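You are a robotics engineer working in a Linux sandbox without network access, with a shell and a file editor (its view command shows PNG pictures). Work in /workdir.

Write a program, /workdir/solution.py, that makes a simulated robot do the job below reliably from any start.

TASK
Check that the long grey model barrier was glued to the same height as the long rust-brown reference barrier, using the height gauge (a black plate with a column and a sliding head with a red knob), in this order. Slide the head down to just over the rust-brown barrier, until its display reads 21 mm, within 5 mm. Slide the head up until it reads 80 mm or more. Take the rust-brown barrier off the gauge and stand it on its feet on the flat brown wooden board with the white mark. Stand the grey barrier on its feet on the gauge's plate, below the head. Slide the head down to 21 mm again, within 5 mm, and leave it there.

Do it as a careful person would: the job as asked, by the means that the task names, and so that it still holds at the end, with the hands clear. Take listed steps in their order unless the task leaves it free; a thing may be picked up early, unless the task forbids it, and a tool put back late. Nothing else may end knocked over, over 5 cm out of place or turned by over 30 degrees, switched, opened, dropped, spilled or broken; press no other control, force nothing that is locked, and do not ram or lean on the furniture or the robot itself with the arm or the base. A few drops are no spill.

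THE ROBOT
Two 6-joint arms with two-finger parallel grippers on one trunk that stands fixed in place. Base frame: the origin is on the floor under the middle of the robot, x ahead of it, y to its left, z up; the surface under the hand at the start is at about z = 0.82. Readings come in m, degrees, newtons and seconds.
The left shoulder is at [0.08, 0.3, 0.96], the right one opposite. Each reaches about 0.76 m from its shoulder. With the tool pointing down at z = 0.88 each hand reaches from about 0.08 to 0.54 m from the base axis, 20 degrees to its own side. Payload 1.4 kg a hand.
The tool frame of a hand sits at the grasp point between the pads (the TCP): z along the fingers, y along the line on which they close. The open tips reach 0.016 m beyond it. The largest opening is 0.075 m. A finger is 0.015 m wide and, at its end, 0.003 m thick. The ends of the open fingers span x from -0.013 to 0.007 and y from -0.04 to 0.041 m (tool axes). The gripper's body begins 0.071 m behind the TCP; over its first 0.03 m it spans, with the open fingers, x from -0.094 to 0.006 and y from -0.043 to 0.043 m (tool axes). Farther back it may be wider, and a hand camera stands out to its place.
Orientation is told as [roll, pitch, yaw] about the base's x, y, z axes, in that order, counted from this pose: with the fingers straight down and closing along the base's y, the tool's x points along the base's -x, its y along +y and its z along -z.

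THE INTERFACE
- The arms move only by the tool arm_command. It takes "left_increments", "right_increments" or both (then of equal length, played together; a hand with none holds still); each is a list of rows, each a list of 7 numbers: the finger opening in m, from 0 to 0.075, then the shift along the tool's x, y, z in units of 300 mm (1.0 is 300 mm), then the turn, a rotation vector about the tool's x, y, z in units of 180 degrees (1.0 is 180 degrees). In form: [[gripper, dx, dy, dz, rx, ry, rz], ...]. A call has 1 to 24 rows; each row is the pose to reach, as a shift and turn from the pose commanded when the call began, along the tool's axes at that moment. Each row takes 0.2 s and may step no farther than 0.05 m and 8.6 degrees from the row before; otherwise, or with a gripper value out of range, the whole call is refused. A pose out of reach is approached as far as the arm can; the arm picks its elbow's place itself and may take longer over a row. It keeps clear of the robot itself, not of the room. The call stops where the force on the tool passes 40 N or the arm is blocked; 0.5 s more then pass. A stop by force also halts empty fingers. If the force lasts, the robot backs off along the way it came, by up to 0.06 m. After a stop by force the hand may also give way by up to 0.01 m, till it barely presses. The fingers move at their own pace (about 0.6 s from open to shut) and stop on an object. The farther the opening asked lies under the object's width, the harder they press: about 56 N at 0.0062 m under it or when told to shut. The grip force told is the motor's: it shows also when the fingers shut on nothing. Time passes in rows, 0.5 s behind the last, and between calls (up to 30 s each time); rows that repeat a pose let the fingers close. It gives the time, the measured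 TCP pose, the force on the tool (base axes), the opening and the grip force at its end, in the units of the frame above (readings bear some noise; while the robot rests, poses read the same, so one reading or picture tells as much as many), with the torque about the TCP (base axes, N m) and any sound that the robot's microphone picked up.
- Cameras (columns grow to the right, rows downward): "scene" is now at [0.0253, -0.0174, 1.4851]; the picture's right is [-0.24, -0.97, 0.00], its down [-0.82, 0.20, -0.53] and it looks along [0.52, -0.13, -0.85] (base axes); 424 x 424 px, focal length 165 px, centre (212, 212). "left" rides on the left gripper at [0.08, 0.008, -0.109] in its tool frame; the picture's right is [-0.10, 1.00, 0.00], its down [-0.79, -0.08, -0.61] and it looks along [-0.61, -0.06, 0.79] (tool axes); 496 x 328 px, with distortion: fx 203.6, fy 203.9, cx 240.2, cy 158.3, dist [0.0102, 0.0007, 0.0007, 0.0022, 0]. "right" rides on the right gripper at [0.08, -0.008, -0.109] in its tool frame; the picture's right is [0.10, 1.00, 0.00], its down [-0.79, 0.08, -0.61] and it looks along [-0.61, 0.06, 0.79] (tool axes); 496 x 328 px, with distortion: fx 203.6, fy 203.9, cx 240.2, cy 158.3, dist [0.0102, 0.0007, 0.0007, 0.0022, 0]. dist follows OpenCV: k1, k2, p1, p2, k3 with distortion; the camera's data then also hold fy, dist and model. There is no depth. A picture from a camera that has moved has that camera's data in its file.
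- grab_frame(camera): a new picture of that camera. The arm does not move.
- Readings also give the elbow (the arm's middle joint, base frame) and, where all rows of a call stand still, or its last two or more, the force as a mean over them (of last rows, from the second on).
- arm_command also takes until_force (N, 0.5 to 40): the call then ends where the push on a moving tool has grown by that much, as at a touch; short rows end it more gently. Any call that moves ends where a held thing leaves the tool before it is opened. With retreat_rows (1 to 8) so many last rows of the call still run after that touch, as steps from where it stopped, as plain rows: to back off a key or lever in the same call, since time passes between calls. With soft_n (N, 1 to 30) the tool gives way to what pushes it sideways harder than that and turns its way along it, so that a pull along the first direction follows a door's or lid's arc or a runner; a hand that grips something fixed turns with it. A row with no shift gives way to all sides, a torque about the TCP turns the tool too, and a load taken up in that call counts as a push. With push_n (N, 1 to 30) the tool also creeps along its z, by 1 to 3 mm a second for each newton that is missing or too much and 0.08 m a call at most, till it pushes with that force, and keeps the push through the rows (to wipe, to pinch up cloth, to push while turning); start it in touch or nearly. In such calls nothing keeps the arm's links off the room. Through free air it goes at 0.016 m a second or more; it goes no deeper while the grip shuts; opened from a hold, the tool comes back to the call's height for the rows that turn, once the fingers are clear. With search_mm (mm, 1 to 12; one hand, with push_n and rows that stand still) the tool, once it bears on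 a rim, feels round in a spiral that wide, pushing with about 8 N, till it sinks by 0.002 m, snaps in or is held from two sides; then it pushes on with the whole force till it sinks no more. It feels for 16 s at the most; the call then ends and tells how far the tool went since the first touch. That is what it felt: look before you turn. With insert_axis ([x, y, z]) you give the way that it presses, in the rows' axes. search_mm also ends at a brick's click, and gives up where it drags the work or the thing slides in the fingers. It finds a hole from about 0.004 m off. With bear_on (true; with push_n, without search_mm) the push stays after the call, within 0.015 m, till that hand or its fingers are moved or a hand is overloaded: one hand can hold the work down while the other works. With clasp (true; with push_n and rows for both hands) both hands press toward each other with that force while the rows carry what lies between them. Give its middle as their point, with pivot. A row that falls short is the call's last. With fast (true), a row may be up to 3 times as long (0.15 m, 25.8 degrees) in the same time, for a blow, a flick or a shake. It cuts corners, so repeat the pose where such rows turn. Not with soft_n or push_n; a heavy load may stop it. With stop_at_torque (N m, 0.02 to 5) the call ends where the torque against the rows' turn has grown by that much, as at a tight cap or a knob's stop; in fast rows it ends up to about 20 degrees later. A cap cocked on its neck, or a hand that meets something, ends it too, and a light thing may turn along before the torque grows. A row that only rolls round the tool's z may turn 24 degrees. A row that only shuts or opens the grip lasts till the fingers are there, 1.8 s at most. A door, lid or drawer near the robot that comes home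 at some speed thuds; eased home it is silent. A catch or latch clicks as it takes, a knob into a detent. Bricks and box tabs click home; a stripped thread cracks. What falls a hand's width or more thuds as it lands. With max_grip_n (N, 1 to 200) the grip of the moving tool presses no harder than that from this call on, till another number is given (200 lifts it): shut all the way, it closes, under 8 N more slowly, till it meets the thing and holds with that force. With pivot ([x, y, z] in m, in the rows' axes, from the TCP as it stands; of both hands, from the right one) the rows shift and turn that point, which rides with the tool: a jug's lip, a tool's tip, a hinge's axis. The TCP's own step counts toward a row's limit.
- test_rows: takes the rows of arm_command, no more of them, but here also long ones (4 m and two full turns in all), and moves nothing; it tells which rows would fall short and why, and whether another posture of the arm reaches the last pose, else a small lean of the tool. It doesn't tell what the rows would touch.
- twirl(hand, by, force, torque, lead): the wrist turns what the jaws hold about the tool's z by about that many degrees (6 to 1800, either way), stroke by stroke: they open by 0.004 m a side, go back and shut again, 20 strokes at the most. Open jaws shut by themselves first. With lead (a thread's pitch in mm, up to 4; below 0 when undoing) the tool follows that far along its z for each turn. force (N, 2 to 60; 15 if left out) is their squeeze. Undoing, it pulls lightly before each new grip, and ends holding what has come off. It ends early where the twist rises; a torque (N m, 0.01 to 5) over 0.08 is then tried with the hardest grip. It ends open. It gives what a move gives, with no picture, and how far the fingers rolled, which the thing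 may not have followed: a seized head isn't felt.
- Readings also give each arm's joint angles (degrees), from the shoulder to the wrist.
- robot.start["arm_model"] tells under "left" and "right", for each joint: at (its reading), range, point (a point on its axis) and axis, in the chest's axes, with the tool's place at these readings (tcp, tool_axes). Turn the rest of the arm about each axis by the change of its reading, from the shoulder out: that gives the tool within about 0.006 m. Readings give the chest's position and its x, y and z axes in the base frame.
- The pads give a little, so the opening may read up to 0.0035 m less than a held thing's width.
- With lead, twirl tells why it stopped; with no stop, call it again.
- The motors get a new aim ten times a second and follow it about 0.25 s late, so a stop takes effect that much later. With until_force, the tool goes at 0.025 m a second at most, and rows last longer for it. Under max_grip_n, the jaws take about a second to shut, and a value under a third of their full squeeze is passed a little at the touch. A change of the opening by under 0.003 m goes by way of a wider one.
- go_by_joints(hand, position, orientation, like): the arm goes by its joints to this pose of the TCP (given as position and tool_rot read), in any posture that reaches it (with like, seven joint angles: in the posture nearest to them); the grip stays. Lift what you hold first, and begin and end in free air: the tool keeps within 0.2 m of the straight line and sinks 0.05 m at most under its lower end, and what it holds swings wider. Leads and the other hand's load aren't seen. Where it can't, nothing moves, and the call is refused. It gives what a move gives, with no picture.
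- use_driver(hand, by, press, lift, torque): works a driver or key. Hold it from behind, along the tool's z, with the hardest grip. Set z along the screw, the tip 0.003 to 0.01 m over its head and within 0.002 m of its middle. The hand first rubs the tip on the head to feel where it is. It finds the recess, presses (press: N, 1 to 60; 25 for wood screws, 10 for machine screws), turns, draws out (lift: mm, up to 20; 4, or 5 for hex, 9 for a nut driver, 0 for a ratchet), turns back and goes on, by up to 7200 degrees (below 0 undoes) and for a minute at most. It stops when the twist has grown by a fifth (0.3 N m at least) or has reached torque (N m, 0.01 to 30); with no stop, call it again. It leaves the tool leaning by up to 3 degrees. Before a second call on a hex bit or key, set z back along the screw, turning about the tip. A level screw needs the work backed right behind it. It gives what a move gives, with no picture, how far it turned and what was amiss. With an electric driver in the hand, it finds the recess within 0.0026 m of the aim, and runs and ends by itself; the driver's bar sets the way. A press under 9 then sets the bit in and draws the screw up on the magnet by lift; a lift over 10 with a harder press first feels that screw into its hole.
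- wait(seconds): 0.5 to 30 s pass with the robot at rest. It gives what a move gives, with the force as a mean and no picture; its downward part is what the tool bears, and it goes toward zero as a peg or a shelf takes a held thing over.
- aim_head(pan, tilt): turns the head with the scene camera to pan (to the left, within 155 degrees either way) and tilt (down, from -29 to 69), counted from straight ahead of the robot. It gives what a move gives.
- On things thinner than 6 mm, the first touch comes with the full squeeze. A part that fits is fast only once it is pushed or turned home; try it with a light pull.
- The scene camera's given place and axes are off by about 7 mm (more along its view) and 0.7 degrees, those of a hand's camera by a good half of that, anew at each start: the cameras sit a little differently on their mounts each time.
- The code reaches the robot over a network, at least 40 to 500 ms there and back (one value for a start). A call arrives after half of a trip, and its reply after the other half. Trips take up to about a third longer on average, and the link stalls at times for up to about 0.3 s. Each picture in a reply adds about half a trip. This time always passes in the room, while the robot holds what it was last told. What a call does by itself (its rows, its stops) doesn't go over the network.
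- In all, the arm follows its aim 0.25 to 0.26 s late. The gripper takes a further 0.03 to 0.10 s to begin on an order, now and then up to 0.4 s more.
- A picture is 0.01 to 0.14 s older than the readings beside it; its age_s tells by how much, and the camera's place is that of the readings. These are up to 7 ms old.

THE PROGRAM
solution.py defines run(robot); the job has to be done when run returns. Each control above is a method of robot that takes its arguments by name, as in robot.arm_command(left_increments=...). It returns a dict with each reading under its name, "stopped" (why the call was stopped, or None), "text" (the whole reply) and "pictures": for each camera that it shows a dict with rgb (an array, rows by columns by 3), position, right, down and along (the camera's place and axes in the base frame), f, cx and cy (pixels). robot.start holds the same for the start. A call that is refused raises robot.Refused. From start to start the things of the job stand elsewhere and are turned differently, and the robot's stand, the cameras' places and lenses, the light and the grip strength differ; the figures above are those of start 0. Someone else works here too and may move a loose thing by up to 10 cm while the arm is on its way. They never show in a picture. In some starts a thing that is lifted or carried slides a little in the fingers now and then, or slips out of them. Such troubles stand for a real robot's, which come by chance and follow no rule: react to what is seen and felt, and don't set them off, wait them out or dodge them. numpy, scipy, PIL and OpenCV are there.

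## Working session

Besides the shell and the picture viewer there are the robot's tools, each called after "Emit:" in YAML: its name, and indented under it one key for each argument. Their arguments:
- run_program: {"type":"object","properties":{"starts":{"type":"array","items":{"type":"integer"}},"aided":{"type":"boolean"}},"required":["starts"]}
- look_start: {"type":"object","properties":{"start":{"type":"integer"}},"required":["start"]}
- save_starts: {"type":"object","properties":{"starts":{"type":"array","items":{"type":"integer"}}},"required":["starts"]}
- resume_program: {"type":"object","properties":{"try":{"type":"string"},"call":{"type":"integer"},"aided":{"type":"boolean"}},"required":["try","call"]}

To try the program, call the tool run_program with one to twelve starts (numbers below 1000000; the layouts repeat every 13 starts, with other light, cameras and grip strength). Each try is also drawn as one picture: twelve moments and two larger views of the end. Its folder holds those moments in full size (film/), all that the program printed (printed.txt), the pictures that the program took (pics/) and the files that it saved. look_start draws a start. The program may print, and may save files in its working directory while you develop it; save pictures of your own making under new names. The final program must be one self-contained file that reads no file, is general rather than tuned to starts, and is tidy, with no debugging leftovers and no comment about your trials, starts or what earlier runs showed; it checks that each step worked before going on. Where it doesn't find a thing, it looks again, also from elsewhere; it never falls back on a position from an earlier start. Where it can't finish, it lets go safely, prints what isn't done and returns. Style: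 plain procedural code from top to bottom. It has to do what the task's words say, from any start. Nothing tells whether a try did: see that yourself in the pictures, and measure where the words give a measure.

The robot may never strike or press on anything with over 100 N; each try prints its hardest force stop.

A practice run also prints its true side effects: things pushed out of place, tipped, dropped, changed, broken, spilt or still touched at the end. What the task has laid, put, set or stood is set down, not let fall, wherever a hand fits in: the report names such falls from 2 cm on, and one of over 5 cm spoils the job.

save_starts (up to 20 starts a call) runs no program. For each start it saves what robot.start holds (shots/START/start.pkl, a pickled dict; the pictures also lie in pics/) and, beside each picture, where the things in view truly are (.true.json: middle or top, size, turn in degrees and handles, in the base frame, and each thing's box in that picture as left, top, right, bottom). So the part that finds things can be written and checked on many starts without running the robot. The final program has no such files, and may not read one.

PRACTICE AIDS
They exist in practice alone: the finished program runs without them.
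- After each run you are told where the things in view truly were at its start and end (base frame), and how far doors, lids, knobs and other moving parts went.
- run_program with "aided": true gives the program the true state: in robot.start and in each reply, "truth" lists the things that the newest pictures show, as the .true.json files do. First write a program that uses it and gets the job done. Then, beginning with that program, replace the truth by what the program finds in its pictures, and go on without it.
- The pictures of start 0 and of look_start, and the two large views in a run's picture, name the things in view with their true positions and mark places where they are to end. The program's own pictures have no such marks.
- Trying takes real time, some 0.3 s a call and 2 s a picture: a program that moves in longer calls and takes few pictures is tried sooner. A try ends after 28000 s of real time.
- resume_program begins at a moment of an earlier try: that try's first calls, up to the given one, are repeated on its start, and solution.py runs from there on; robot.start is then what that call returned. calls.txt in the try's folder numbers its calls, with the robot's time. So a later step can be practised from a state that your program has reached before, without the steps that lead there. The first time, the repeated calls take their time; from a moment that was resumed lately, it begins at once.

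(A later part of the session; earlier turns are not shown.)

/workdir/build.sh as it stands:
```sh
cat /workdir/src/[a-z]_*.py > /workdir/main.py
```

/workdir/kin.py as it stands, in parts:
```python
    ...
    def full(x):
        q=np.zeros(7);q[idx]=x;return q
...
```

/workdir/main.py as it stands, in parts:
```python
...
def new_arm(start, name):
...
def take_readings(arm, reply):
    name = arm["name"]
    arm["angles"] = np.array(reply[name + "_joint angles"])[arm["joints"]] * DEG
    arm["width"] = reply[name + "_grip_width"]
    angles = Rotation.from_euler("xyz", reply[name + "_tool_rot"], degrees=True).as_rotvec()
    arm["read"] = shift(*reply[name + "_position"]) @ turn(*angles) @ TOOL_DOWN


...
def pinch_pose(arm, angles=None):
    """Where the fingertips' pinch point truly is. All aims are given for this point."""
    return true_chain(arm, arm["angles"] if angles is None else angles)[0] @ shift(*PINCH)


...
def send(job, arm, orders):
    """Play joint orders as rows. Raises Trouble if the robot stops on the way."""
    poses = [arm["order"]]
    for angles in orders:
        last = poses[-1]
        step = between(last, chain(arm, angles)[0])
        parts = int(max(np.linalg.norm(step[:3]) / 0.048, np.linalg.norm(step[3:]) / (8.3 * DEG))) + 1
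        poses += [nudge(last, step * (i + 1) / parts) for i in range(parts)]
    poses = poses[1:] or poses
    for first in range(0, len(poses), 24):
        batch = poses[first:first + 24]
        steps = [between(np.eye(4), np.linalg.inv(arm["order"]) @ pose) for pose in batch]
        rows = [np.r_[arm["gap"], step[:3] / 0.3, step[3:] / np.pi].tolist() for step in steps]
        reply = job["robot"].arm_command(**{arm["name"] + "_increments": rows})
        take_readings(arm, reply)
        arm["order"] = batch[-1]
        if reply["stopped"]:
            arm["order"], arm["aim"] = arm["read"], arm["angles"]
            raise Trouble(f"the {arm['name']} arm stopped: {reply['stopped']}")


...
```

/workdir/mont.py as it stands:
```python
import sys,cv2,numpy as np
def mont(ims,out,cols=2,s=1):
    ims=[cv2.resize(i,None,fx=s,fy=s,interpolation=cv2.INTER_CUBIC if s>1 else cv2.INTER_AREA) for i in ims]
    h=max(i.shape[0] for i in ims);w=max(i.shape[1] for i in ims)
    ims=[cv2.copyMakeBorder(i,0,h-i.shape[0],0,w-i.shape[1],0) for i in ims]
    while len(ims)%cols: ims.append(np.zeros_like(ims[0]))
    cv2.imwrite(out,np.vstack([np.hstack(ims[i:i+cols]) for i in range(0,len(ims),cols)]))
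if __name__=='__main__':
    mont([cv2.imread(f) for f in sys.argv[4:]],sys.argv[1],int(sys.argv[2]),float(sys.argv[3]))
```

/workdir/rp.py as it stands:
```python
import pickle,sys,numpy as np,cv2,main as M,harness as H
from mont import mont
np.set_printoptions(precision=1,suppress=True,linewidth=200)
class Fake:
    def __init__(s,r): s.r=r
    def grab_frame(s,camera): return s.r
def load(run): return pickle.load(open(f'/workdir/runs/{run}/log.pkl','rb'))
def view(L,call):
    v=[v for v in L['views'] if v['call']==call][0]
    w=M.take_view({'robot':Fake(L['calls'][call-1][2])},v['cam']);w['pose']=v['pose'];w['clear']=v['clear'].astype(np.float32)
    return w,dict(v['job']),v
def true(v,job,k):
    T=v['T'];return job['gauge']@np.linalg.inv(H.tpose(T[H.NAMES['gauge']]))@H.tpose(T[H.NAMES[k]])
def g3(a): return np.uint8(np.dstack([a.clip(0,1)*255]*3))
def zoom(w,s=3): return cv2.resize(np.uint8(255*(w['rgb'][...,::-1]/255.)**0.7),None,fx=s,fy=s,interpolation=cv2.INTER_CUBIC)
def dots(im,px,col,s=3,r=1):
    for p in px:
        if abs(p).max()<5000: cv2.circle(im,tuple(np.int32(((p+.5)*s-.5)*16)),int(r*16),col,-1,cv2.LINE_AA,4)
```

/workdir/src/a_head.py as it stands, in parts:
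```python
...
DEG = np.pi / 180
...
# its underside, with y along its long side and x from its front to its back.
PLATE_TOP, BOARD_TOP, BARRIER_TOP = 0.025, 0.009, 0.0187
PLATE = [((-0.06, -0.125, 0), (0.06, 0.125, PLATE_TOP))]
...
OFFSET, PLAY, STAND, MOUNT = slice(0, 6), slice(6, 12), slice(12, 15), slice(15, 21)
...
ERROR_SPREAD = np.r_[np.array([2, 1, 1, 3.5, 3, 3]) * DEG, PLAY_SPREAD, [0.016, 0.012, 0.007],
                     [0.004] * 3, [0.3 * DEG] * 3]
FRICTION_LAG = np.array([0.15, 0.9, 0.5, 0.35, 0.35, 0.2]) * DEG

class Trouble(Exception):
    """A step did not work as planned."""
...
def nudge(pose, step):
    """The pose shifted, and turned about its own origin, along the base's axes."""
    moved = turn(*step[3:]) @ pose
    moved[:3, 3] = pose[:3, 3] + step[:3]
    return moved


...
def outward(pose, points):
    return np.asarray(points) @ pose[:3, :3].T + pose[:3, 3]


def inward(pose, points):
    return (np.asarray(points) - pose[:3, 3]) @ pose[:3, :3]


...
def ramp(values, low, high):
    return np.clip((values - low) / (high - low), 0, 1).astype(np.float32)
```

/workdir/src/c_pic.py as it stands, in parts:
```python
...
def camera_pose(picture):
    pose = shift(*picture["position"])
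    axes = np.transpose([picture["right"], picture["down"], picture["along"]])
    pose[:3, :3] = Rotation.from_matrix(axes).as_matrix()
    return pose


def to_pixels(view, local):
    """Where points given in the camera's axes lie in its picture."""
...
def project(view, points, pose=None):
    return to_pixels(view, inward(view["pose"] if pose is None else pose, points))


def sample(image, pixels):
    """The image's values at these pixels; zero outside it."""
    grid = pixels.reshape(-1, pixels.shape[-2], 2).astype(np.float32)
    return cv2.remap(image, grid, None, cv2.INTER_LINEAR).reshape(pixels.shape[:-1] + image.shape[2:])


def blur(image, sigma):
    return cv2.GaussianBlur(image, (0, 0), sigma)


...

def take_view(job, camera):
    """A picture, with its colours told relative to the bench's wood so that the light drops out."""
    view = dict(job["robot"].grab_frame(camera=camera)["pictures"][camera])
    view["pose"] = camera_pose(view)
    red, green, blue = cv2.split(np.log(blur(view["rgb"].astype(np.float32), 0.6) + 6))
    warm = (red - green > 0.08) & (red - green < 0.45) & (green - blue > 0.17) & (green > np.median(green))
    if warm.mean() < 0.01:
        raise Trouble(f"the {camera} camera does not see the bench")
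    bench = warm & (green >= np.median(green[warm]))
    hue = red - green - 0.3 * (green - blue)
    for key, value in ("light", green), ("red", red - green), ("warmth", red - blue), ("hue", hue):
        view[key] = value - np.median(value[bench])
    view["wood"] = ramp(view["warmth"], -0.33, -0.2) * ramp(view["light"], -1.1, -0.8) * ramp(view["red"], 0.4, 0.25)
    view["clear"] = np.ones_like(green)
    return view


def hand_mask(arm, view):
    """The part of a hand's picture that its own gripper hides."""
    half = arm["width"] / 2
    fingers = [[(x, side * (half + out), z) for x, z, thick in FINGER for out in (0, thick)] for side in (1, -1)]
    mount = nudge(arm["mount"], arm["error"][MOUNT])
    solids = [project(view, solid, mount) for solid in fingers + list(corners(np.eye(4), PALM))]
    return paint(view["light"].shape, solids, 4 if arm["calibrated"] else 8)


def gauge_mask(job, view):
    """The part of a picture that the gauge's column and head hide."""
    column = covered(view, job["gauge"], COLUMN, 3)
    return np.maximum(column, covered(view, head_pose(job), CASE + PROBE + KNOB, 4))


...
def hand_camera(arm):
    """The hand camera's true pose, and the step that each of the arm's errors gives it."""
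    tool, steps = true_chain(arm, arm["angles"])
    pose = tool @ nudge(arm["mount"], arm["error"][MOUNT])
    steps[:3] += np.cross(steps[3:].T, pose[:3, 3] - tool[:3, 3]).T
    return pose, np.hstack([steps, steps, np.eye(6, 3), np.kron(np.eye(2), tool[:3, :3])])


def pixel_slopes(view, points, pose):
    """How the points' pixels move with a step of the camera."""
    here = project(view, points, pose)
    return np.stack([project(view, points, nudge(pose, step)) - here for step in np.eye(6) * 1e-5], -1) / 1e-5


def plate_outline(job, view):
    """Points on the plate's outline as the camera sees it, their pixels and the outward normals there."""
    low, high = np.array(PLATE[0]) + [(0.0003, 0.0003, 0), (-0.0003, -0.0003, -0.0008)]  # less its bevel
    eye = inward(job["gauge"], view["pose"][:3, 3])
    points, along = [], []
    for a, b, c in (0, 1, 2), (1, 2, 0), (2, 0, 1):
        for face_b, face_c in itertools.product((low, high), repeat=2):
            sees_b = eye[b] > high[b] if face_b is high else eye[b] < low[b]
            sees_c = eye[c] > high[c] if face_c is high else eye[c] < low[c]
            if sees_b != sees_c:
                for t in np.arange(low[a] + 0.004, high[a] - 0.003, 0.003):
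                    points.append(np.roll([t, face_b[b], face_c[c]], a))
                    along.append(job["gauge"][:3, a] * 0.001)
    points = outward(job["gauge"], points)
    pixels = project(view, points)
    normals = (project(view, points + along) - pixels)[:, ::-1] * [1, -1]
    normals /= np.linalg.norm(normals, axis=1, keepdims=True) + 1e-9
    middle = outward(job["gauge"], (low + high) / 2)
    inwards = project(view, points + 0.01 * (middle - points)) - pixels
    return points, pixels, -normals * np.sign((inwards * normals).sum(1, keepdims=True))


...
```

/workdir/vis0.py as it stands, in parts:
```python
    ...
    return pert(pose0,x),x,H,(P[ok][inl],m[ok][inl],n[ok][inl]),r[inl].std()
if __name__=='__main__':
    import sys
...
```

View /workdir/v/a.png

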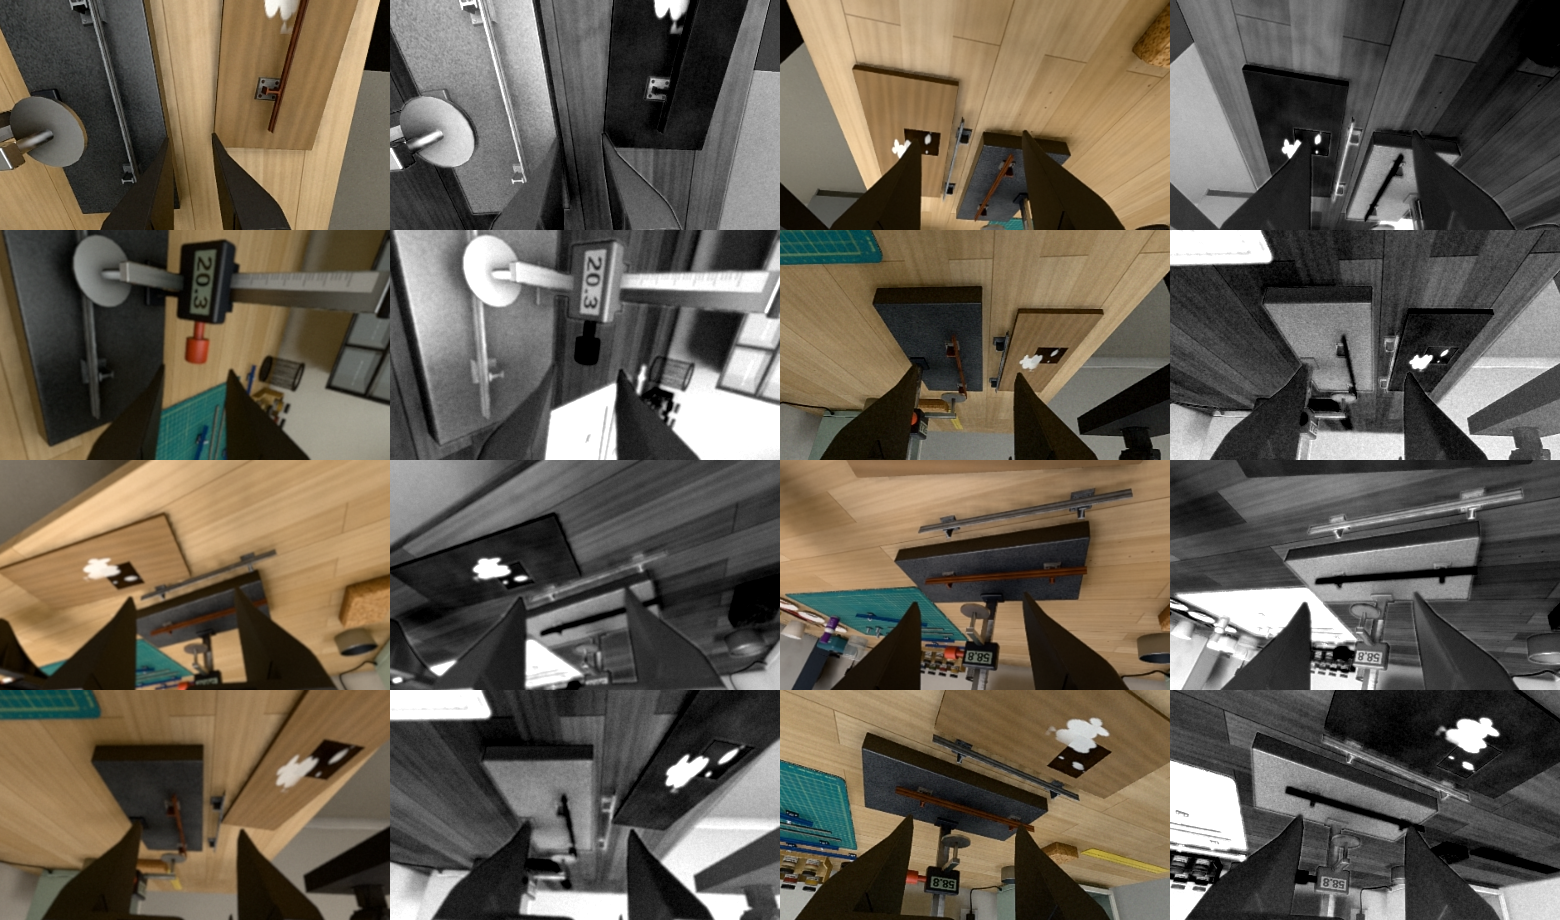

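```bash
cd /workdir && cp -r src src_v1 && python3 - <<'E'
import re
s=open('src/c_pic.py').read()
a=s.index('def take_view');b=s.index('def hand_mask')
s=s[:a]+'''def take_view(job, camera):
    """A picture, with its colours told relative to the bench's wood so that the light drops out."""
    view = dict(job["robot"].grab_frame(camera=camera)["pictures"][camera])
    view["pose"] = camera_pose(view)
    colours = blur(view["rgb"].astype(np.float32), 0.6) + 6
    red, green, blue = cv2.split(np.log(colours))
    warm = (red - green > 0.08) & (red - green < 0.45) & (green - blue > 0.17) & (green > np.median(green))
    if warm.mean() < 0.01:
        raise Trouble(f"the {camera} camera does not see the bench")
    bench = warm & (green >= np.median(green[warm]))
    hue = red - green - 0.3 * (green - blue)
    for key, value in ("light", green), ("red", red - green), ("warmth", red - blue), ("hue", hue):
        view[key] = value - np.median(value[bench])
    view["bright"] = np.exp(view["light"] + view["red"])
    view["cool"] = view["bright"] * (np.exp(-view["warmth"]) - 1)
    view["wood"] = ramp(view["warmth"], -0.33, -0.2) * ramp(view["light"], -1.1, -0.8) * ramp(view["red"], 0.4, 0.25)
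    view["clear"] = np.ones_like(green)
    return view


'''+s[b:]
a=s.index('def plate_outline')
s=s[:a]+'''def plate_edges(job, view):
    """Points on the plate's edges, their pixels, the outward normals there, and which lie against wood.

    A side seen at a grazing angle mirrors the wood, so its lower edge is left out.
    """
    eye, half = inward(job["gauge"], view["pose"][:3, 3]), np.array(PLATE[0][1]) - BEVEL
    edges = []
    for out, along in zip(np.array([(1, 0, 0), (0, 1, 0), (-1, 0, 0), (0, -1, 0)]), np.eye(3)[[1, 0, 1, 0]]):
        for t in np.arange(0.004 - half @ along, half @ along - 0.003, 0.003):
            foot = out * half + along * t
            facing = (eye - foot) @ out / np.linalg.norm(eye - foot)
            edges.append((foot + (0, 0, half[2]), along, out, facing <= 0))
            if facing > 0.35:
                edges.append((foot, along, out, True))
    points, along, out, against_wood = map(np.array, zip(*edges))
    pixels, ahead, outside = project(view, outward(job["gauge"], [points, points + along / 1000, points + out / 1000]))
    normals = (ahead - pixels)[:, ::-1] * [1, -1]
    normals *= np.sign(((outside - pixels) * normals).sum(1, keepdims=True))
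    normals /= np.linalg.norm(normals, axis=1, keepdims=True) + 1e-9
    return outward(job["gauge"], points), pixels, normals, against_wood


def rough_turn(job, view, most):
    """The turn of the camera, up to so many degrees, that best lays the plate's edges on the picture's."""
    points, _, normals, against_wood = (part[::2] for part in plate_edges(job, view))
    span = range(-most, most + 1)
    turns = np.array(list(itertools.product(span, span, span[::2]))) * DEG
    pixels = to_pixels(view, inward(view["pose"], points) @ Rotation.from_rotvec(turns).as_matrix())
    scores = 0
    for outside, chosen in (view["wood"], against_wood), (ramp(view["cool"], 0.22, 0.08), ~against_wood):
        outside = blur(outside, 2.5)
        slope = np.dstack([cv2.Sobel(outside, -1, 1, 0), cv2.Sobel(outside, -1, 0, 1)]) * view["clear"][..., None]
        scores = scores + (sample(slope, pixels) * normals).sum(-1).clip(0) @ chosen
    return np.r_[0, 0, 0, view["pose"][:3, :3] @ turns[scores.argmax()]]


def find_edges(view, pixels, normals, against_wood, reach):
    """The step from the plate to the wood, or from its top to its side, near each pixel, and if there is one."""
    offsets = np.arange(-reach - 1, reach + 1.01, 0.25)
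    across = pixels[:, None] + normals[:, None] * offsets[:, None]
    strip = np.array([across + t * normals[:, None, ::-1] * [1, -1] for t in (-1.5, 0, 1.5)])
    profile = np.where(against_wood[:, None], sample(view["bright"], strip), -2 * sample(view["cool"], strip)).mean(0)
    rise = profile[:, 8:] - profile[:, :-8]
    near_peak = abs(np.arange(rise.shape[1]) - rise.argmax(1)[:, None]) <= 4
    weight = (rise - 0.75 * rise.max(1, keepdims=True)).clip(1e-6) * near_peak
    edges = pixels + normals * (weight @ offsets[4:-4] / weight.sum(1))[:, None]
    inside, outside = edges - 3 * normals, edges + 3 * normals
    beyond = np.where(against_wood, sample(view["wood"], outside) > 0.6, sample(view["cool"], outside) < 0.14)
    return edges, (rise.max(1) > 0.07) & beyond & (sample(view["wood"], inside) < 0.4)


def locate_hand(job, arm, view, search):
    """Update the arm's errors so that the plate's edges fit the picture. Tells whether they do."""
    before, weight_before = arm["error"], np.linalg.inv(arm["doubt"])
    view["pose"], steps = hand_camera(arm)
    if search:
        gain = arm["doubt"] @ steps.T @ np.linalg.inv(steps @ arm["doubt"] @ steps.T)
        arm["error"] = before + gain @ rough_turn(job, view, search)
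        view["pose"], steps = hand_camera(arm)
    clear = view["clear"] * (1 - gauge_mask(job, view)) * (view["red"] > -0.4)
    for reach in (12, 9, 6, 4, 3, 2) if search else (7, 4, 3, 2):
        points, pixels, normals, against_wood = plate_edges(job, view)
        edges, found = find_edges(view, pixels, normals, against_wood, reach)
        in_sight = sample(clear, edges + 4 * normals) * sample(clear, edges - 4 * normals) > 0.99
        for _ in range(3):
            miss = ((edges - project(view, points)) * normals).sum(1)
            slopes = np.einsum("ni,nij->nj", normals, pixel_slopes(view, points, view["pose"])) @ steps
            trusted = slopes.T * (found & in_sight) / (1 + (2.5 * miss / reach) ** 2) ** 2 / EDGE_SPREAD ** 2
            doubt = np.linalg.inv(trusted @ slopes + weight_before)
            arm["error"] = arm["error"] + doubt @ (trusted @ miss + weight_before @ (before - arm["error"]))
            view["pose"], steps = hand_camera(arm)
    fitting = np.sum(found & in_sight & (abs(miss) < 1))
    view["fit"] = fitting, in_sight.sum()
    view["dbg"] = points, miss, found & in_sight, against_wood, normals, edges
    if fitting < max(25, 0.55 * in_sight.sum()):
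        arm["error"] = before
        view["pose"] = hand_camera(arm)[0]
        return False
    arm["doubt"] = doubt
    return True


def look(job, arm):
    """A picture from a hand, which also corrects where that hand is thought to be."""
    view = take_view(job, arm["name"])
    view["clear"] = 1 - hand_mask(arm, view)
    kept = np.ones(len(ERROR_SPREAD))
    kept[PLAY] = 0.97 * np.exp(-abs(arm["angles"] - arm["seen_at"]).max() / (5 * DEG))
    arm["doubt"] = arm["doubt"] * np.outer(kept, kept) + np.diag((1 - kept ** 2) * ERROR_SPREAD ** 2)
    arm["error"], arm["seen_at"] = arm["error"] * kept, arm["angles"]
    view["located"] = any(locate_hand(job, arm, view, search) for search in ((0, 4) if arm["calibrated"] else (14,)))
    return view


def find_fingertips(arm, views):
    """Update the camera's mount from where the open fingertips show against bright backgrounds."""
    bright = np.max([view["bright"] for view in views], axis=0)
    half = arm["width"] / 2
    tips = np.array([(0.006, side * (half + 0.0012), 0.016) for side in (1, -1)])
    mount = nudge(arm["mount"], arm["error"][MOUNT])
    expected, seen = project(views[0], tips, mount), []
    for left, top in np.int32(project(views[0], tips, arm["mount"])) - 22:
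        patch = bright[top:top + 45, left:left + 45]
        patch = ramp(patch / np.median(patch), 0.75, 0.4)
        labels = cv2.connectedComponents(np.uint8(patch > 0.5))[1]
        rows, columns = np.nonzero(labels == 1 + np.bincount(labels[-1], minlength=2)[1:].argmax())
        if len(rows) < 30 or rows.min() < 3 or np.ptp(columns[rows < rows.min() + 3]) > 10:
            return False
        end, column = rows.min(), columns[rows < rows.min() + 3].mean()
        row = end + 1.5 - patch[end - 2:end + 2, round(column) - 1:round(column) + 2].max(1).sum()
        seen.append((left + column, top + row))
    slopes = np.zeros((4, len(ERROR_SPREAD)))
    slopes[:, MOUNT] = pixel_slopes(views[0], tips, mount).reshape(4, 6)
    gain = arm["doubt"] @ slopes.T @ np.linalg.inv(slopes @ arm["doubt"] @ slopes.T + 0.3 ** 2 * np.eye(4))
    arm["error"] = arm["error"] + gain @ (seen - expected).ravel()
    arm["doubt"] = arm["doubt"] - gain @ slopes @ arm["doubt"]
    arm["tipmiss"] = (seen - expected).ravel()
    return True


'''
open('src/c_pic.py','w').write(s)
s=open('src/a_head.py').read()
s=s.replace('PLATE_TOP, BOARD_TOP, BARRIER_TOP = 0.025, 0.009, 0.0187','PLATE_TOP, BEVEL, BOARD_TOP, BARRIER_TOP = 0.025, 0.0003, 0.009, 0.0187')
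s=s.replace('FRICTION_LAG =','EDGE_SPREAD = 2.0\nFRICTION_LAG =')
open('src/a_head.py','w').write(s)
E
sh build.sh; cat > t_tips.py <<'E'
from rp import *
R=[];P=[]
for s in range(13):
    st=pickle.load(open(f'shots/{s}/start.pkl','rb'))
    for cam in 'left','right':
        arm=M.new_arm(st,cam);w=M.take_view({'robot':Fake(st)},cam)
        ok=M.find_fingertips(arm,[w])
        if not ok: print(s,cam,'no');continue
        m=arm['tipmiss'];R.append(np.r_[(m[:2]+m[2:])/2,m[:2]-m[2:]])
        tips=M.project(w,[(0.006,sd*(arm['width']/2+.0012),.016) for sd in (1,-1)],M.nudge(arm['mount'],arm['error'][15:]))
        W=[]
        for t in tips:
            p=cv2.getRectSubPix(w['bright'],(41,41),tuple(t));W.append(M.ramp(p/np.median(p),.75,.4).sum(1)[[18,20,22,25,30,35,40]])
        print(s,cam[0],R[-1],arm['error'][15:18]*1000,np.degrees(arm['error'][18:]),W[0],W[1])
print(np.mean(R,0),np.std(R,0))
E
python3 t_tips.py
```

```text
0 l [ 0.3  4.1  2.6 -0.8] [ 0.4 -0.2  4.7] [-0.1  0.   0.2] [ 0.   1.5  5.6  8.5 13.2 17.4 21.3] [ 0.   0.9  5.6  8.5 13.9 18.  21.7]
0 r [-3.2 -0.7 -2.9  0.1] [ 1.8  2.  -3.6] [ 0.  -0.  -0.1] [ 0.   1.1  5.2  7.8 13.1 16.9 20.4] [ 0.   1.2  5.3  8.2 12.5 16.9 20.5]
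1 l [-0.4  4.6  2.7 -0.4] [0.6 0.3 5.1] [-0.1  0.   0.1] [ 0.   1.4  4.8  7.5 12.3 16.5 20.1] [ 0.   1.2  5.2  8.2 13.3 17.2 20.9]
1 r [-0.7  9.8 -2.  -0.7] [ 6.7 -0.2  1.8] [-0.   0.1  0.1] [ 0.   0.7  4.7  7.7 12.6 16.3 19.6] [ 0.   0.2  4.5  7.2 11.4 15.1 18.4]
2 l [-6.  -0.8 -0.8 -0.4] [-0.5  4.1 -1. ] [-0.1 -0.   0.1] [ 0.   1.6  4.9  7.6 12.  16.2 19.9] [ 0.   1.2  5.2  8.3 13.6 17.9 21.8]
2 r [12.1 -2.9 18.3 -5.5] [-14.1  -6.7  19.3] [-1.1 -0.   2.2] [ 3.2  3.3  3.4  3.3  9.5 13.2 13.6] [ 0.   0.   0.9  6.1 10.3 14.6 18.1]
3 l [ 0.3  4.  -6.8  0.2] [ 6.4  0.4 -5.7] [-0.1  0.   0.2] [ 0.   0.5  4.9  7.6 11.8 15.9 19.1] [ 0.   0.2  4.7  7.4 12.4 16.2 19.8]
3 r [-3.3  0.7 -2.7 -0.2] [ 2.5  2.  -2.9] [-0.  0. -0.] [ 0.   0.7  4.8  7.7 13.  16.9 20.2] [ 0.   0.7  5.4  7.9 12.4 16.5 20.4]
4 l [0.1 0.9 1.3 0.7] [-0.3 -0.1  1.8] [ 0.1  0.  -0.2] [ 0.   0.5  4.8  7.6 12.1 16.7 19.9] [ 0.   1.4  5.5  8.4 13.5 17.7 21.4]
4 r [-4.3 -4.2  2.7  0.8] [-3.8  3.3  1.2] [ 0.  -0.  -0.1] [ 0.   0.5  5.3  8.1 13.2 17.9 21.4] [ 0.   1.   5.8  8.6 13.7 18.3 22.4]
5 l [-1.4 -0.3  7.1  0.6] [-5.   0.4  7.9] [ 0.2 -0.  -0.4] [ 0.   0.5  4.8  7.7 12.3 17.  20.7] [ 0.   1.8  5.9  9.  14.1 18.3 22.3]
5 r [-2.9  5.5 -3.7 -0.4] [ 5.6  1.4 -1.9] [-0.   0.1 -0. ] [ 0.   0.3  4.8  7.7 12.8 16.7 20.2] [ 0.   0.3  5.   7.8 11.9 16.  19.5]
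6 l [-0.1 -2.5  4.2 -0.4] [-4.1 -0.3  3.6] [ 0. -0. -0.] [ 0.   0.5  5.2  7.9 12.9 17.2 21.3] [ 0.5  2.4  7.9 12.  18.8 23.3 22.2]
6 r [-0.1 -0.6  4.8  0.9] [-3.6  0.4  5.2] [ 0.1 -0.  -0.1] [ 0.   0.9  5.6  8.8 13.9 18.4 22.1] [ 0.   1.1  5.4  8.3 13.  17.4 20.9]
7 l [ 3.  -0.5 -1.1  0.3] [ 0.8 -2.  -1.6] [ 0.1 -0.  -0. ] [ 0.   1.1  4.8  7.8 12.6 17.2 21.1] [ 0.   1.   4.9  7.7 12.7 16.6 20.2]
7 r [ 1.2 -3.5  0.1  0.7] [-2.1 -0.6 -1.3] [ 0.1 -0.  -0.2] [ 0.   1.1  5.2  8.2 14.  18.3 22.3] [ 0.   1.6  5.5  8.1 12.5 16.6 20.4]
8 l [ 5.   2.4  2.2 -0. ] [ 0.3 -3.4  3.2] [0.1 0.  0. ] [ 0.   1.2  5.   8.2 12.9 17.5 21.7] [ 0.   1.1  4.7  7.7 12.7 16.6 20. ]
8 r [ 4.3 -3.6 -2.  -0.5] [-0.9 -2.8 -3.7] [-0.1 -0.   0.2] [ 0.   2.1  5.6  9.1 14.5 18.9 22.9] [ 0.   1.1  4.7  7.5 11.9 15.6 19.4]
9 l [0.2 0.1 4.6 0.4] [-2.9 -0.4  5.2] [ 0.1  0.  -0.2] [ 0.   0.8  5.3  7.8 12.5 16.8 21.3] [ 0.   1.5  5.7  8.9 14.2 18.6 22.3]
9 r [-3.2 -2.2 -2.7  0.2] [ 0.8  2.1 -3.9] [ 0.  -0.  -0.1] [ 0.   1.   4.9  8.4 13.1 17.2 21.2] [ 0.   1.7  5.4  8.2 12.5 16.6 20.5]
10 l [3.5 1.5 1.8 0.1] [-0.1 -2.4  2.6] [ 0.1  0.  -0. ] [ 0.   0.9  4.9  7.5 12.6 16.8 20.4] [ 0.   1.1  4.8  7.8 12.8 16.3 20.1]
10 r [ 0.2  5.7 -2.4  0.5] [ 4.5 -0.6 -0.2] [ 0.2  0.1 -0.3] [ 0.   0.5  5.   8.1 13.  16.6 20.4] [ 0.   1.   5.   7.5 11.8 15.8 19.3]
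11 l [ 1.5  1.9 -4.9  0.9] [ 4.5 -0.6 -4.8] [ 0.1  0.  -0.1] [ 0.   0.6  4.9  7.5 12.1 16.3 19.4] [ 0.   0.8  4.6  7.5 12.6 16.2 19.5]
11 right no
12 l [ 0.6  0.9  0.7 -1.2] [-0.1 -0.4  1.2] [-0.2  0.   0.3] [ 0.   1.3  5.5  8.1 12.9 17.4 21.1] [ 0.   0.1  4.9  8.1 13.1 17.2 20.8]
12 r [ 6.4  3.7  3.  -0.3] [-0.5 -4.4  5.1] [-0.   0.   0.2] [ 0.   2.   5.7  8.9 14.3 18.3 22.1] [ 0.   0.9  4.5  6.9 11.  14.6 17.9]
[ 0.5  1.   1.  -0.2] [3.7 3.4 4.8 1.2]
```

```bash
cd /workdir && cat > t_ekf.py <<'E'
from rp import *
import glob,os
def replay(run,verbose=False):
    L=load(run);st=L['start'];arms={n:M.new_arm(st,n) for n in('left','right')};V={v['call']:v for v in L['views']}
    cal={n:[M.take_view({'robot':Fake(st)},n)] for n in arms};out=[]
    for i,(n,k,o) in enumerate(L['calls'],1):
        if n=='arm_command':
            for a in arms.values():
                if a['name']+'_increments' in k: M.take_readings(a,o)
        if i in V:
            v=V[i];job=dict(v['job'],robot=Fake(o));arm=arms[v['cam']]
            T=v['T']
            if T[H.NAMES['gauge']]['centre']!=L['views'][0]['T'][H.NAMES['gauge']]['centre']: break
            job['reading']=T[H.NAMES['head']]['now']
            b=M.pinch_pose(arm);w=H._look(job,arm);p=M.pinch_pose(arm);was=arm['calibrated']
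            if not was:
                cal[v['cam']].append(w)
                if len(cal[v['cam']])>=5:
                    arm['calibrated']=M.find_fingertips(arm,cal[v['cam']])
                    if verbose>=1: print(run,v['cam'][0],arm['calibrated'],np.degrees(arm['error'][:6]),arm['error'][12:18]*1000,arm.get('tipmiss'))
            pts,miss,ok,wood,nn,ee=w['dbg'];g=ok&(abs(miss)<1.5);bot=pts[:,2]<.83
            mm=[miss[g&m].mean() if (g&m).sum()>5 else np.nan for m in (wood&~bot,~wood,bot)]
            out.append(dict(run=run,call=i,cam=v['cam'],ok=w['located'],fit=w['fit'],d=(p-b)[:3,3]*1000,at=M.inward(job['gauge'],p[:3,3])*1000,mm=mm,cal=was,pose=w['pose'],T=T,width=arm['width'],job={k:x for k,x in job.items() if k!='robot'},arm=dict(arm),dbg=w['dbg']))
            r=out[-1]
            if verbose>=2 or verbose and (not r['ok'] or r['fit'][0]<.7*r['fit'][1] or was and np.linalg.norm(r['d'])>5): print('  ',i,v['cam'][0],r['ok'],[int(x) for x in r['fit']],r['at'],r['d'],np.array(mm))
    return out
if __name__=='__main__':
    A=[]
    for p in sys.argv[2:]:
        for run in sorted(glob.glob('runs/'+p)): A+=replay(os.path.basename(run),int(sys.argv[1]))
    pickle.dump(A,open('/tmp/ekf.pkl','wb'))
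    C=[r for r in A if r['cal']]
    print(len(A),'fail',sum(not r['ok'] for r in A),'rms d',np.sqrt(np.mean([r['d']**2 for r in C],0)*100),'mm x10; bias x10',np.nanmean([r['mm'] for r in A],0)*10)
E
time python3 t_ekf.py 1 '00[78]*'
```

```text
007_start3 l True [ 0.1  0.7 -0.1  4.8 -0.8  4. ] [ 0.6 17.7  3.7  6.6  0.6 -6.7] [-3.9  0.6 -1.3  1. ]
007_start3 r True [ 1.5  0.8  0.2  0.5  2.8 -0.6] [-11.7  -5.9  10.7   2.    2.1  -3.5] [ 1.6 -2.3 -0.7 -2.6]
008_start0 l True [-0.6  0.8  0.2 -0.2  0.4 -2.6] [20.6  0.9  9.8  0.1  0.   4.1] [ 0.1  0.8 -3.7  1.5]
008_start0 r True [-0.6  0.8  0.6 -0.5 -0.6 -3.9] [21.7  2.9 13.   1.2  1.9 -4.2] [ 0.5 -2.8 -1.3 -3.6]
   103 r True [101, 101] [-82.9  22.9  69.4] [ 5.2 -3.8  2.4] [0.  0.5 nan]
008_start1 l True [0.1 1.1 0.1 1.8 0.8 3.6] [-1.8 -9.7 12.1  0.3  0.6  4.6] [ 0.3  2.6 -4.4  3.6]
   17 r True [119, 195] [ -47.2 -179.   136.7] [6.1 0.2 2.5] [-0.1  0.   nan]
008_start1 r True [ 2.8 -1.1  1.2  7.8 -0.5 -0.4] [ 48.7 -21.8   6.    6.5   0.4   1.7] [-15.5   7.7 -15.7   7.7]
   23 r True [80, 132] [ -69.  -213.4  119.7] [-5.   1.1 -1.8] [ nan -0.2  nan]
   24 r True [79, 133] [ -68.7 -213.2  119.6] [ 0.3  0.2 -0.1] [ nan -0.1  nan]
   26 r True [102, 153] [-143.9 -256.5  171.3] [ 1.8 -4.  -0.6] [ 0.3 -0.1 -0.5]
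   30 r True [68, 102] [ 13.4 -85.4 155.2] [-5.8  2.1  5. ] [-0.3 -0.2  nan]
008_start11 l True [ 0.7  0.2  0.1 -3.7  0.1  0.8] [-10.4  10.5  10.2   4.7  -1.   -5.3] [ 2.9 -1.   2.9 -1.2]
008_start11 r True [-0.1  0.9  0.2 -0.8 -2.5  1. ] [ -1.9 -13.3  13.4   3.2  -0.7  -3.5] [ 3.3 -1.8  0.4 -2.1]
   30 r True [104, 104] [ 20.5 -56.9 135.9] [ 2.2  2.2 -4.3] [ 0.2 -0.   nan]
008_start12 l True [0.6 1.  0.2 2.3 1.4 4.1] [ 3.2  3.1  8.4 -0.7 -0.4  0. ] [ 1.5 -2.9 -1.8 -0.9]
008_start12 r True [ 0.8  1.4 -0.1  0.1  2.6  2.8] [ -8.7 -13.3  15.7  -1.5  -4.5   4.8] [8.1 0.3 0.6 0.3]
   32 r True [99, 100] [  8.7 -65.5 146.8] [ 2.8  3.5 -3.3] [0.3 0.  nan]
   8 l True [148, 234] [-125.6   41.3  139.9] [-3.9 -5.3 -1.1] [ 0.   0.1 -1.4]
008_start2 l True [ 0.3  0.7 -0.2 -0.9  2.8 -0.5] [-1.1 -4.9  9.8 -0.7  4.4 -1.5] [-3.4 -1.9 -5.5 -0.6]
   10 l True [77, 135] [-187.6   68.9  144.2] [1.1 0.5 1. ] [-0.   0.2 -1.4]
008_start4 l True [ 1.   0.7  0.  -0.6  0.6 -0.9] [-11.1  12.6  10.5  -0.8  -0.1   1.7] [ 0.4 -0.9 -4.4 -1.1]
008_start4 r True [-0.3  0.9  0.2  2.2 -0.8  5.5] [-2.9 -9.6  9.7 -4.5  3.1  0.7] [ 3.1 -3.3 -1.2 -4.3]
008_start5 l True [ 1.7  0.5  0.3  1.7  0.7 -1.1] [13.5 10.6 10.6 -5.   0.3  7.2] [ 4.3  0.9 -2.7  0.6]
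008_start5 r True [-0.1  1.   0.3  1.1 -0.3 -1.6] [ 0.9 -7.3 10.   4.8  1.1 -2.4] [ 3.2 -0.1  0.6 -0.5]
008_start7 l True [ 0.3  0.8  0.1  0.2 -0.8 -0.2] [-9.1 12.   9.8 -0.1 -1.9 -1.5] [ 0.3 -2.9 -3.2 -2.4]
008_start7 r True [ 0.8  0.7 -0.3 -3.2 -1.6 -4.5] [-26.  -14.2  11.2  -3.4  -1.3  -1.6] [ 6.9 -4.4  3.2 -5.2]
   30 r True [92, 92] [ 25.  -54.3 129.2] [ 4.5 -0.6 -2.8] [0.2 0.  nan]
253 fail 0 rms d [12.4 11.3 10.6] mm x10; bias x10 [ 0.6  1.5 -3.9]
real	0m22.035s
user	0m30.643s
sys	0m2.408s
```

```bash
cd /workdir && cat > t_ov.py <<'E'
from rp import *
A=pickle.load(open('/tmp/ekf.pkl','rb'));ims=[]
for a in sys.argv[1:]:
    run,c=a.split(':');c=int(c);r=[r for r in A if r['run'].endswith(run) and r['call']==c][0]
    w,job,v=view(load(r['run']),c);w['pose']=r['pose'];im=zoom(w,2)
    pts,miss,ok,wood,nn,e=r['dbg']
    dots(im,M.project(w,pts),(0,255,255),2);dots(im,e[ok],(0,255,0),2);dots(im,e[~ok],(0,0,255),2)
    ims+=[im[:440,150:850]]
mont(ims,'v/a.png',2,1)
E
python3 t_ov.py start1:15 start1:17 start2:8 start2:10
```

```text
(no output)
```

View /workdir/v/a.png

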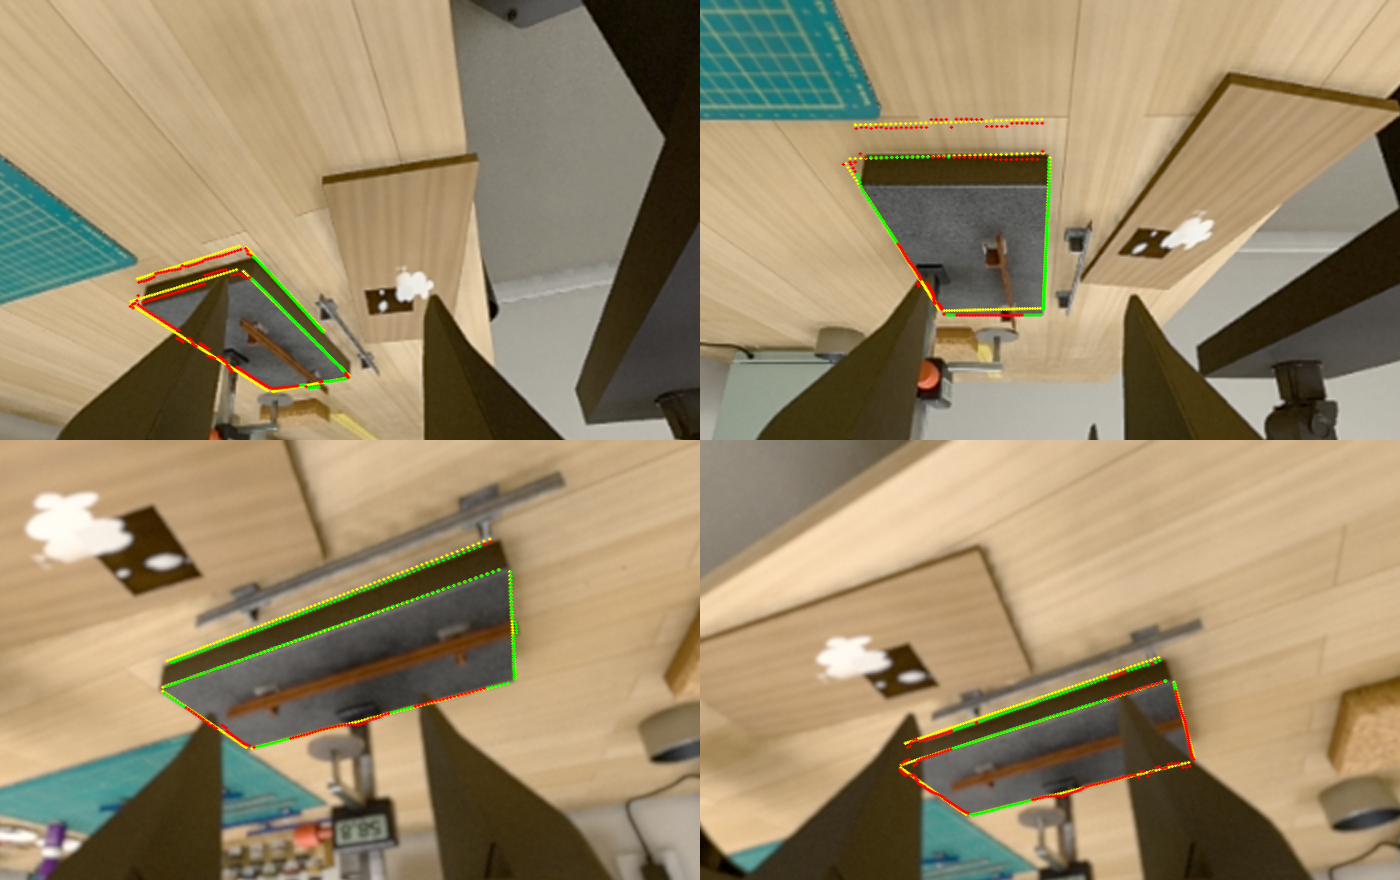

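```bash
cd /workdir && cat > t_prof.py <<'E'
from rp import *
import matplotlib
E
python3 -c "import matplotlib" 2>&1; cat > t_prof.py <<'E'
from rp import *
A=pickle.load(open('/tmp/ekf.pkl','rb'));ims=[]
last=None
for r in A:
    if r['cal'] or not(abs(r['at'][0]+128)<15 and abs(r['at'][1])<50): continue
    if r['run']!=last: L=load(r['run']);last=r['run']
    w,job,v=view(L,r['call']);w['pose']=r['pose']
    pts,miss,ok,wood,nn,e=r['dbg'];loc=M.inward(job['gauge'],pts);px=M.project(w,pts)
    o=np.arange(-6,6.01,.25);res=[]
    im=np.full((130,3*147,3),255,np.uint8)
    for k,m in enumerate([(loc[:,0]>.059),(loc[:,0]<-.059)&(loc[:,2]>.01),(loc[:,0]<-.059)&(loc[:,2]<.01)]):
        m=m&ok&(abs(miss)<2)
        if m.sum()<3: res.append([np.nan]*3);continue
        P=M.sample(w['rgb'].astype(np.float32),px[m][:,None]+nn[m][:,None]*o[:,None]).mean(0)
        for c in 0,2: cv2.polylines(im,[np.int32(np.c_[k*147+np.arange(len(o))*3,129-P[:,c]*.65])],False,(255*(c==2),0,255*(c==0)))
        cv2.line(im,(k*147+72,0),(k*147+72,130),(150,150,150))
    cv2.putText(im,r['run'][9:]+r['cam'][0],(0,15),0,.5,(0,0,0));ims.append(im)
mont(ims,'v/a.png',3,1)
E
python3 t_prof.py
```

```text
Traceback (most recent call last):
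  File "<string>", line 1, in <module>
    import matplotlib
ModuleNotFoundError: No module named 'matplotlib'
```

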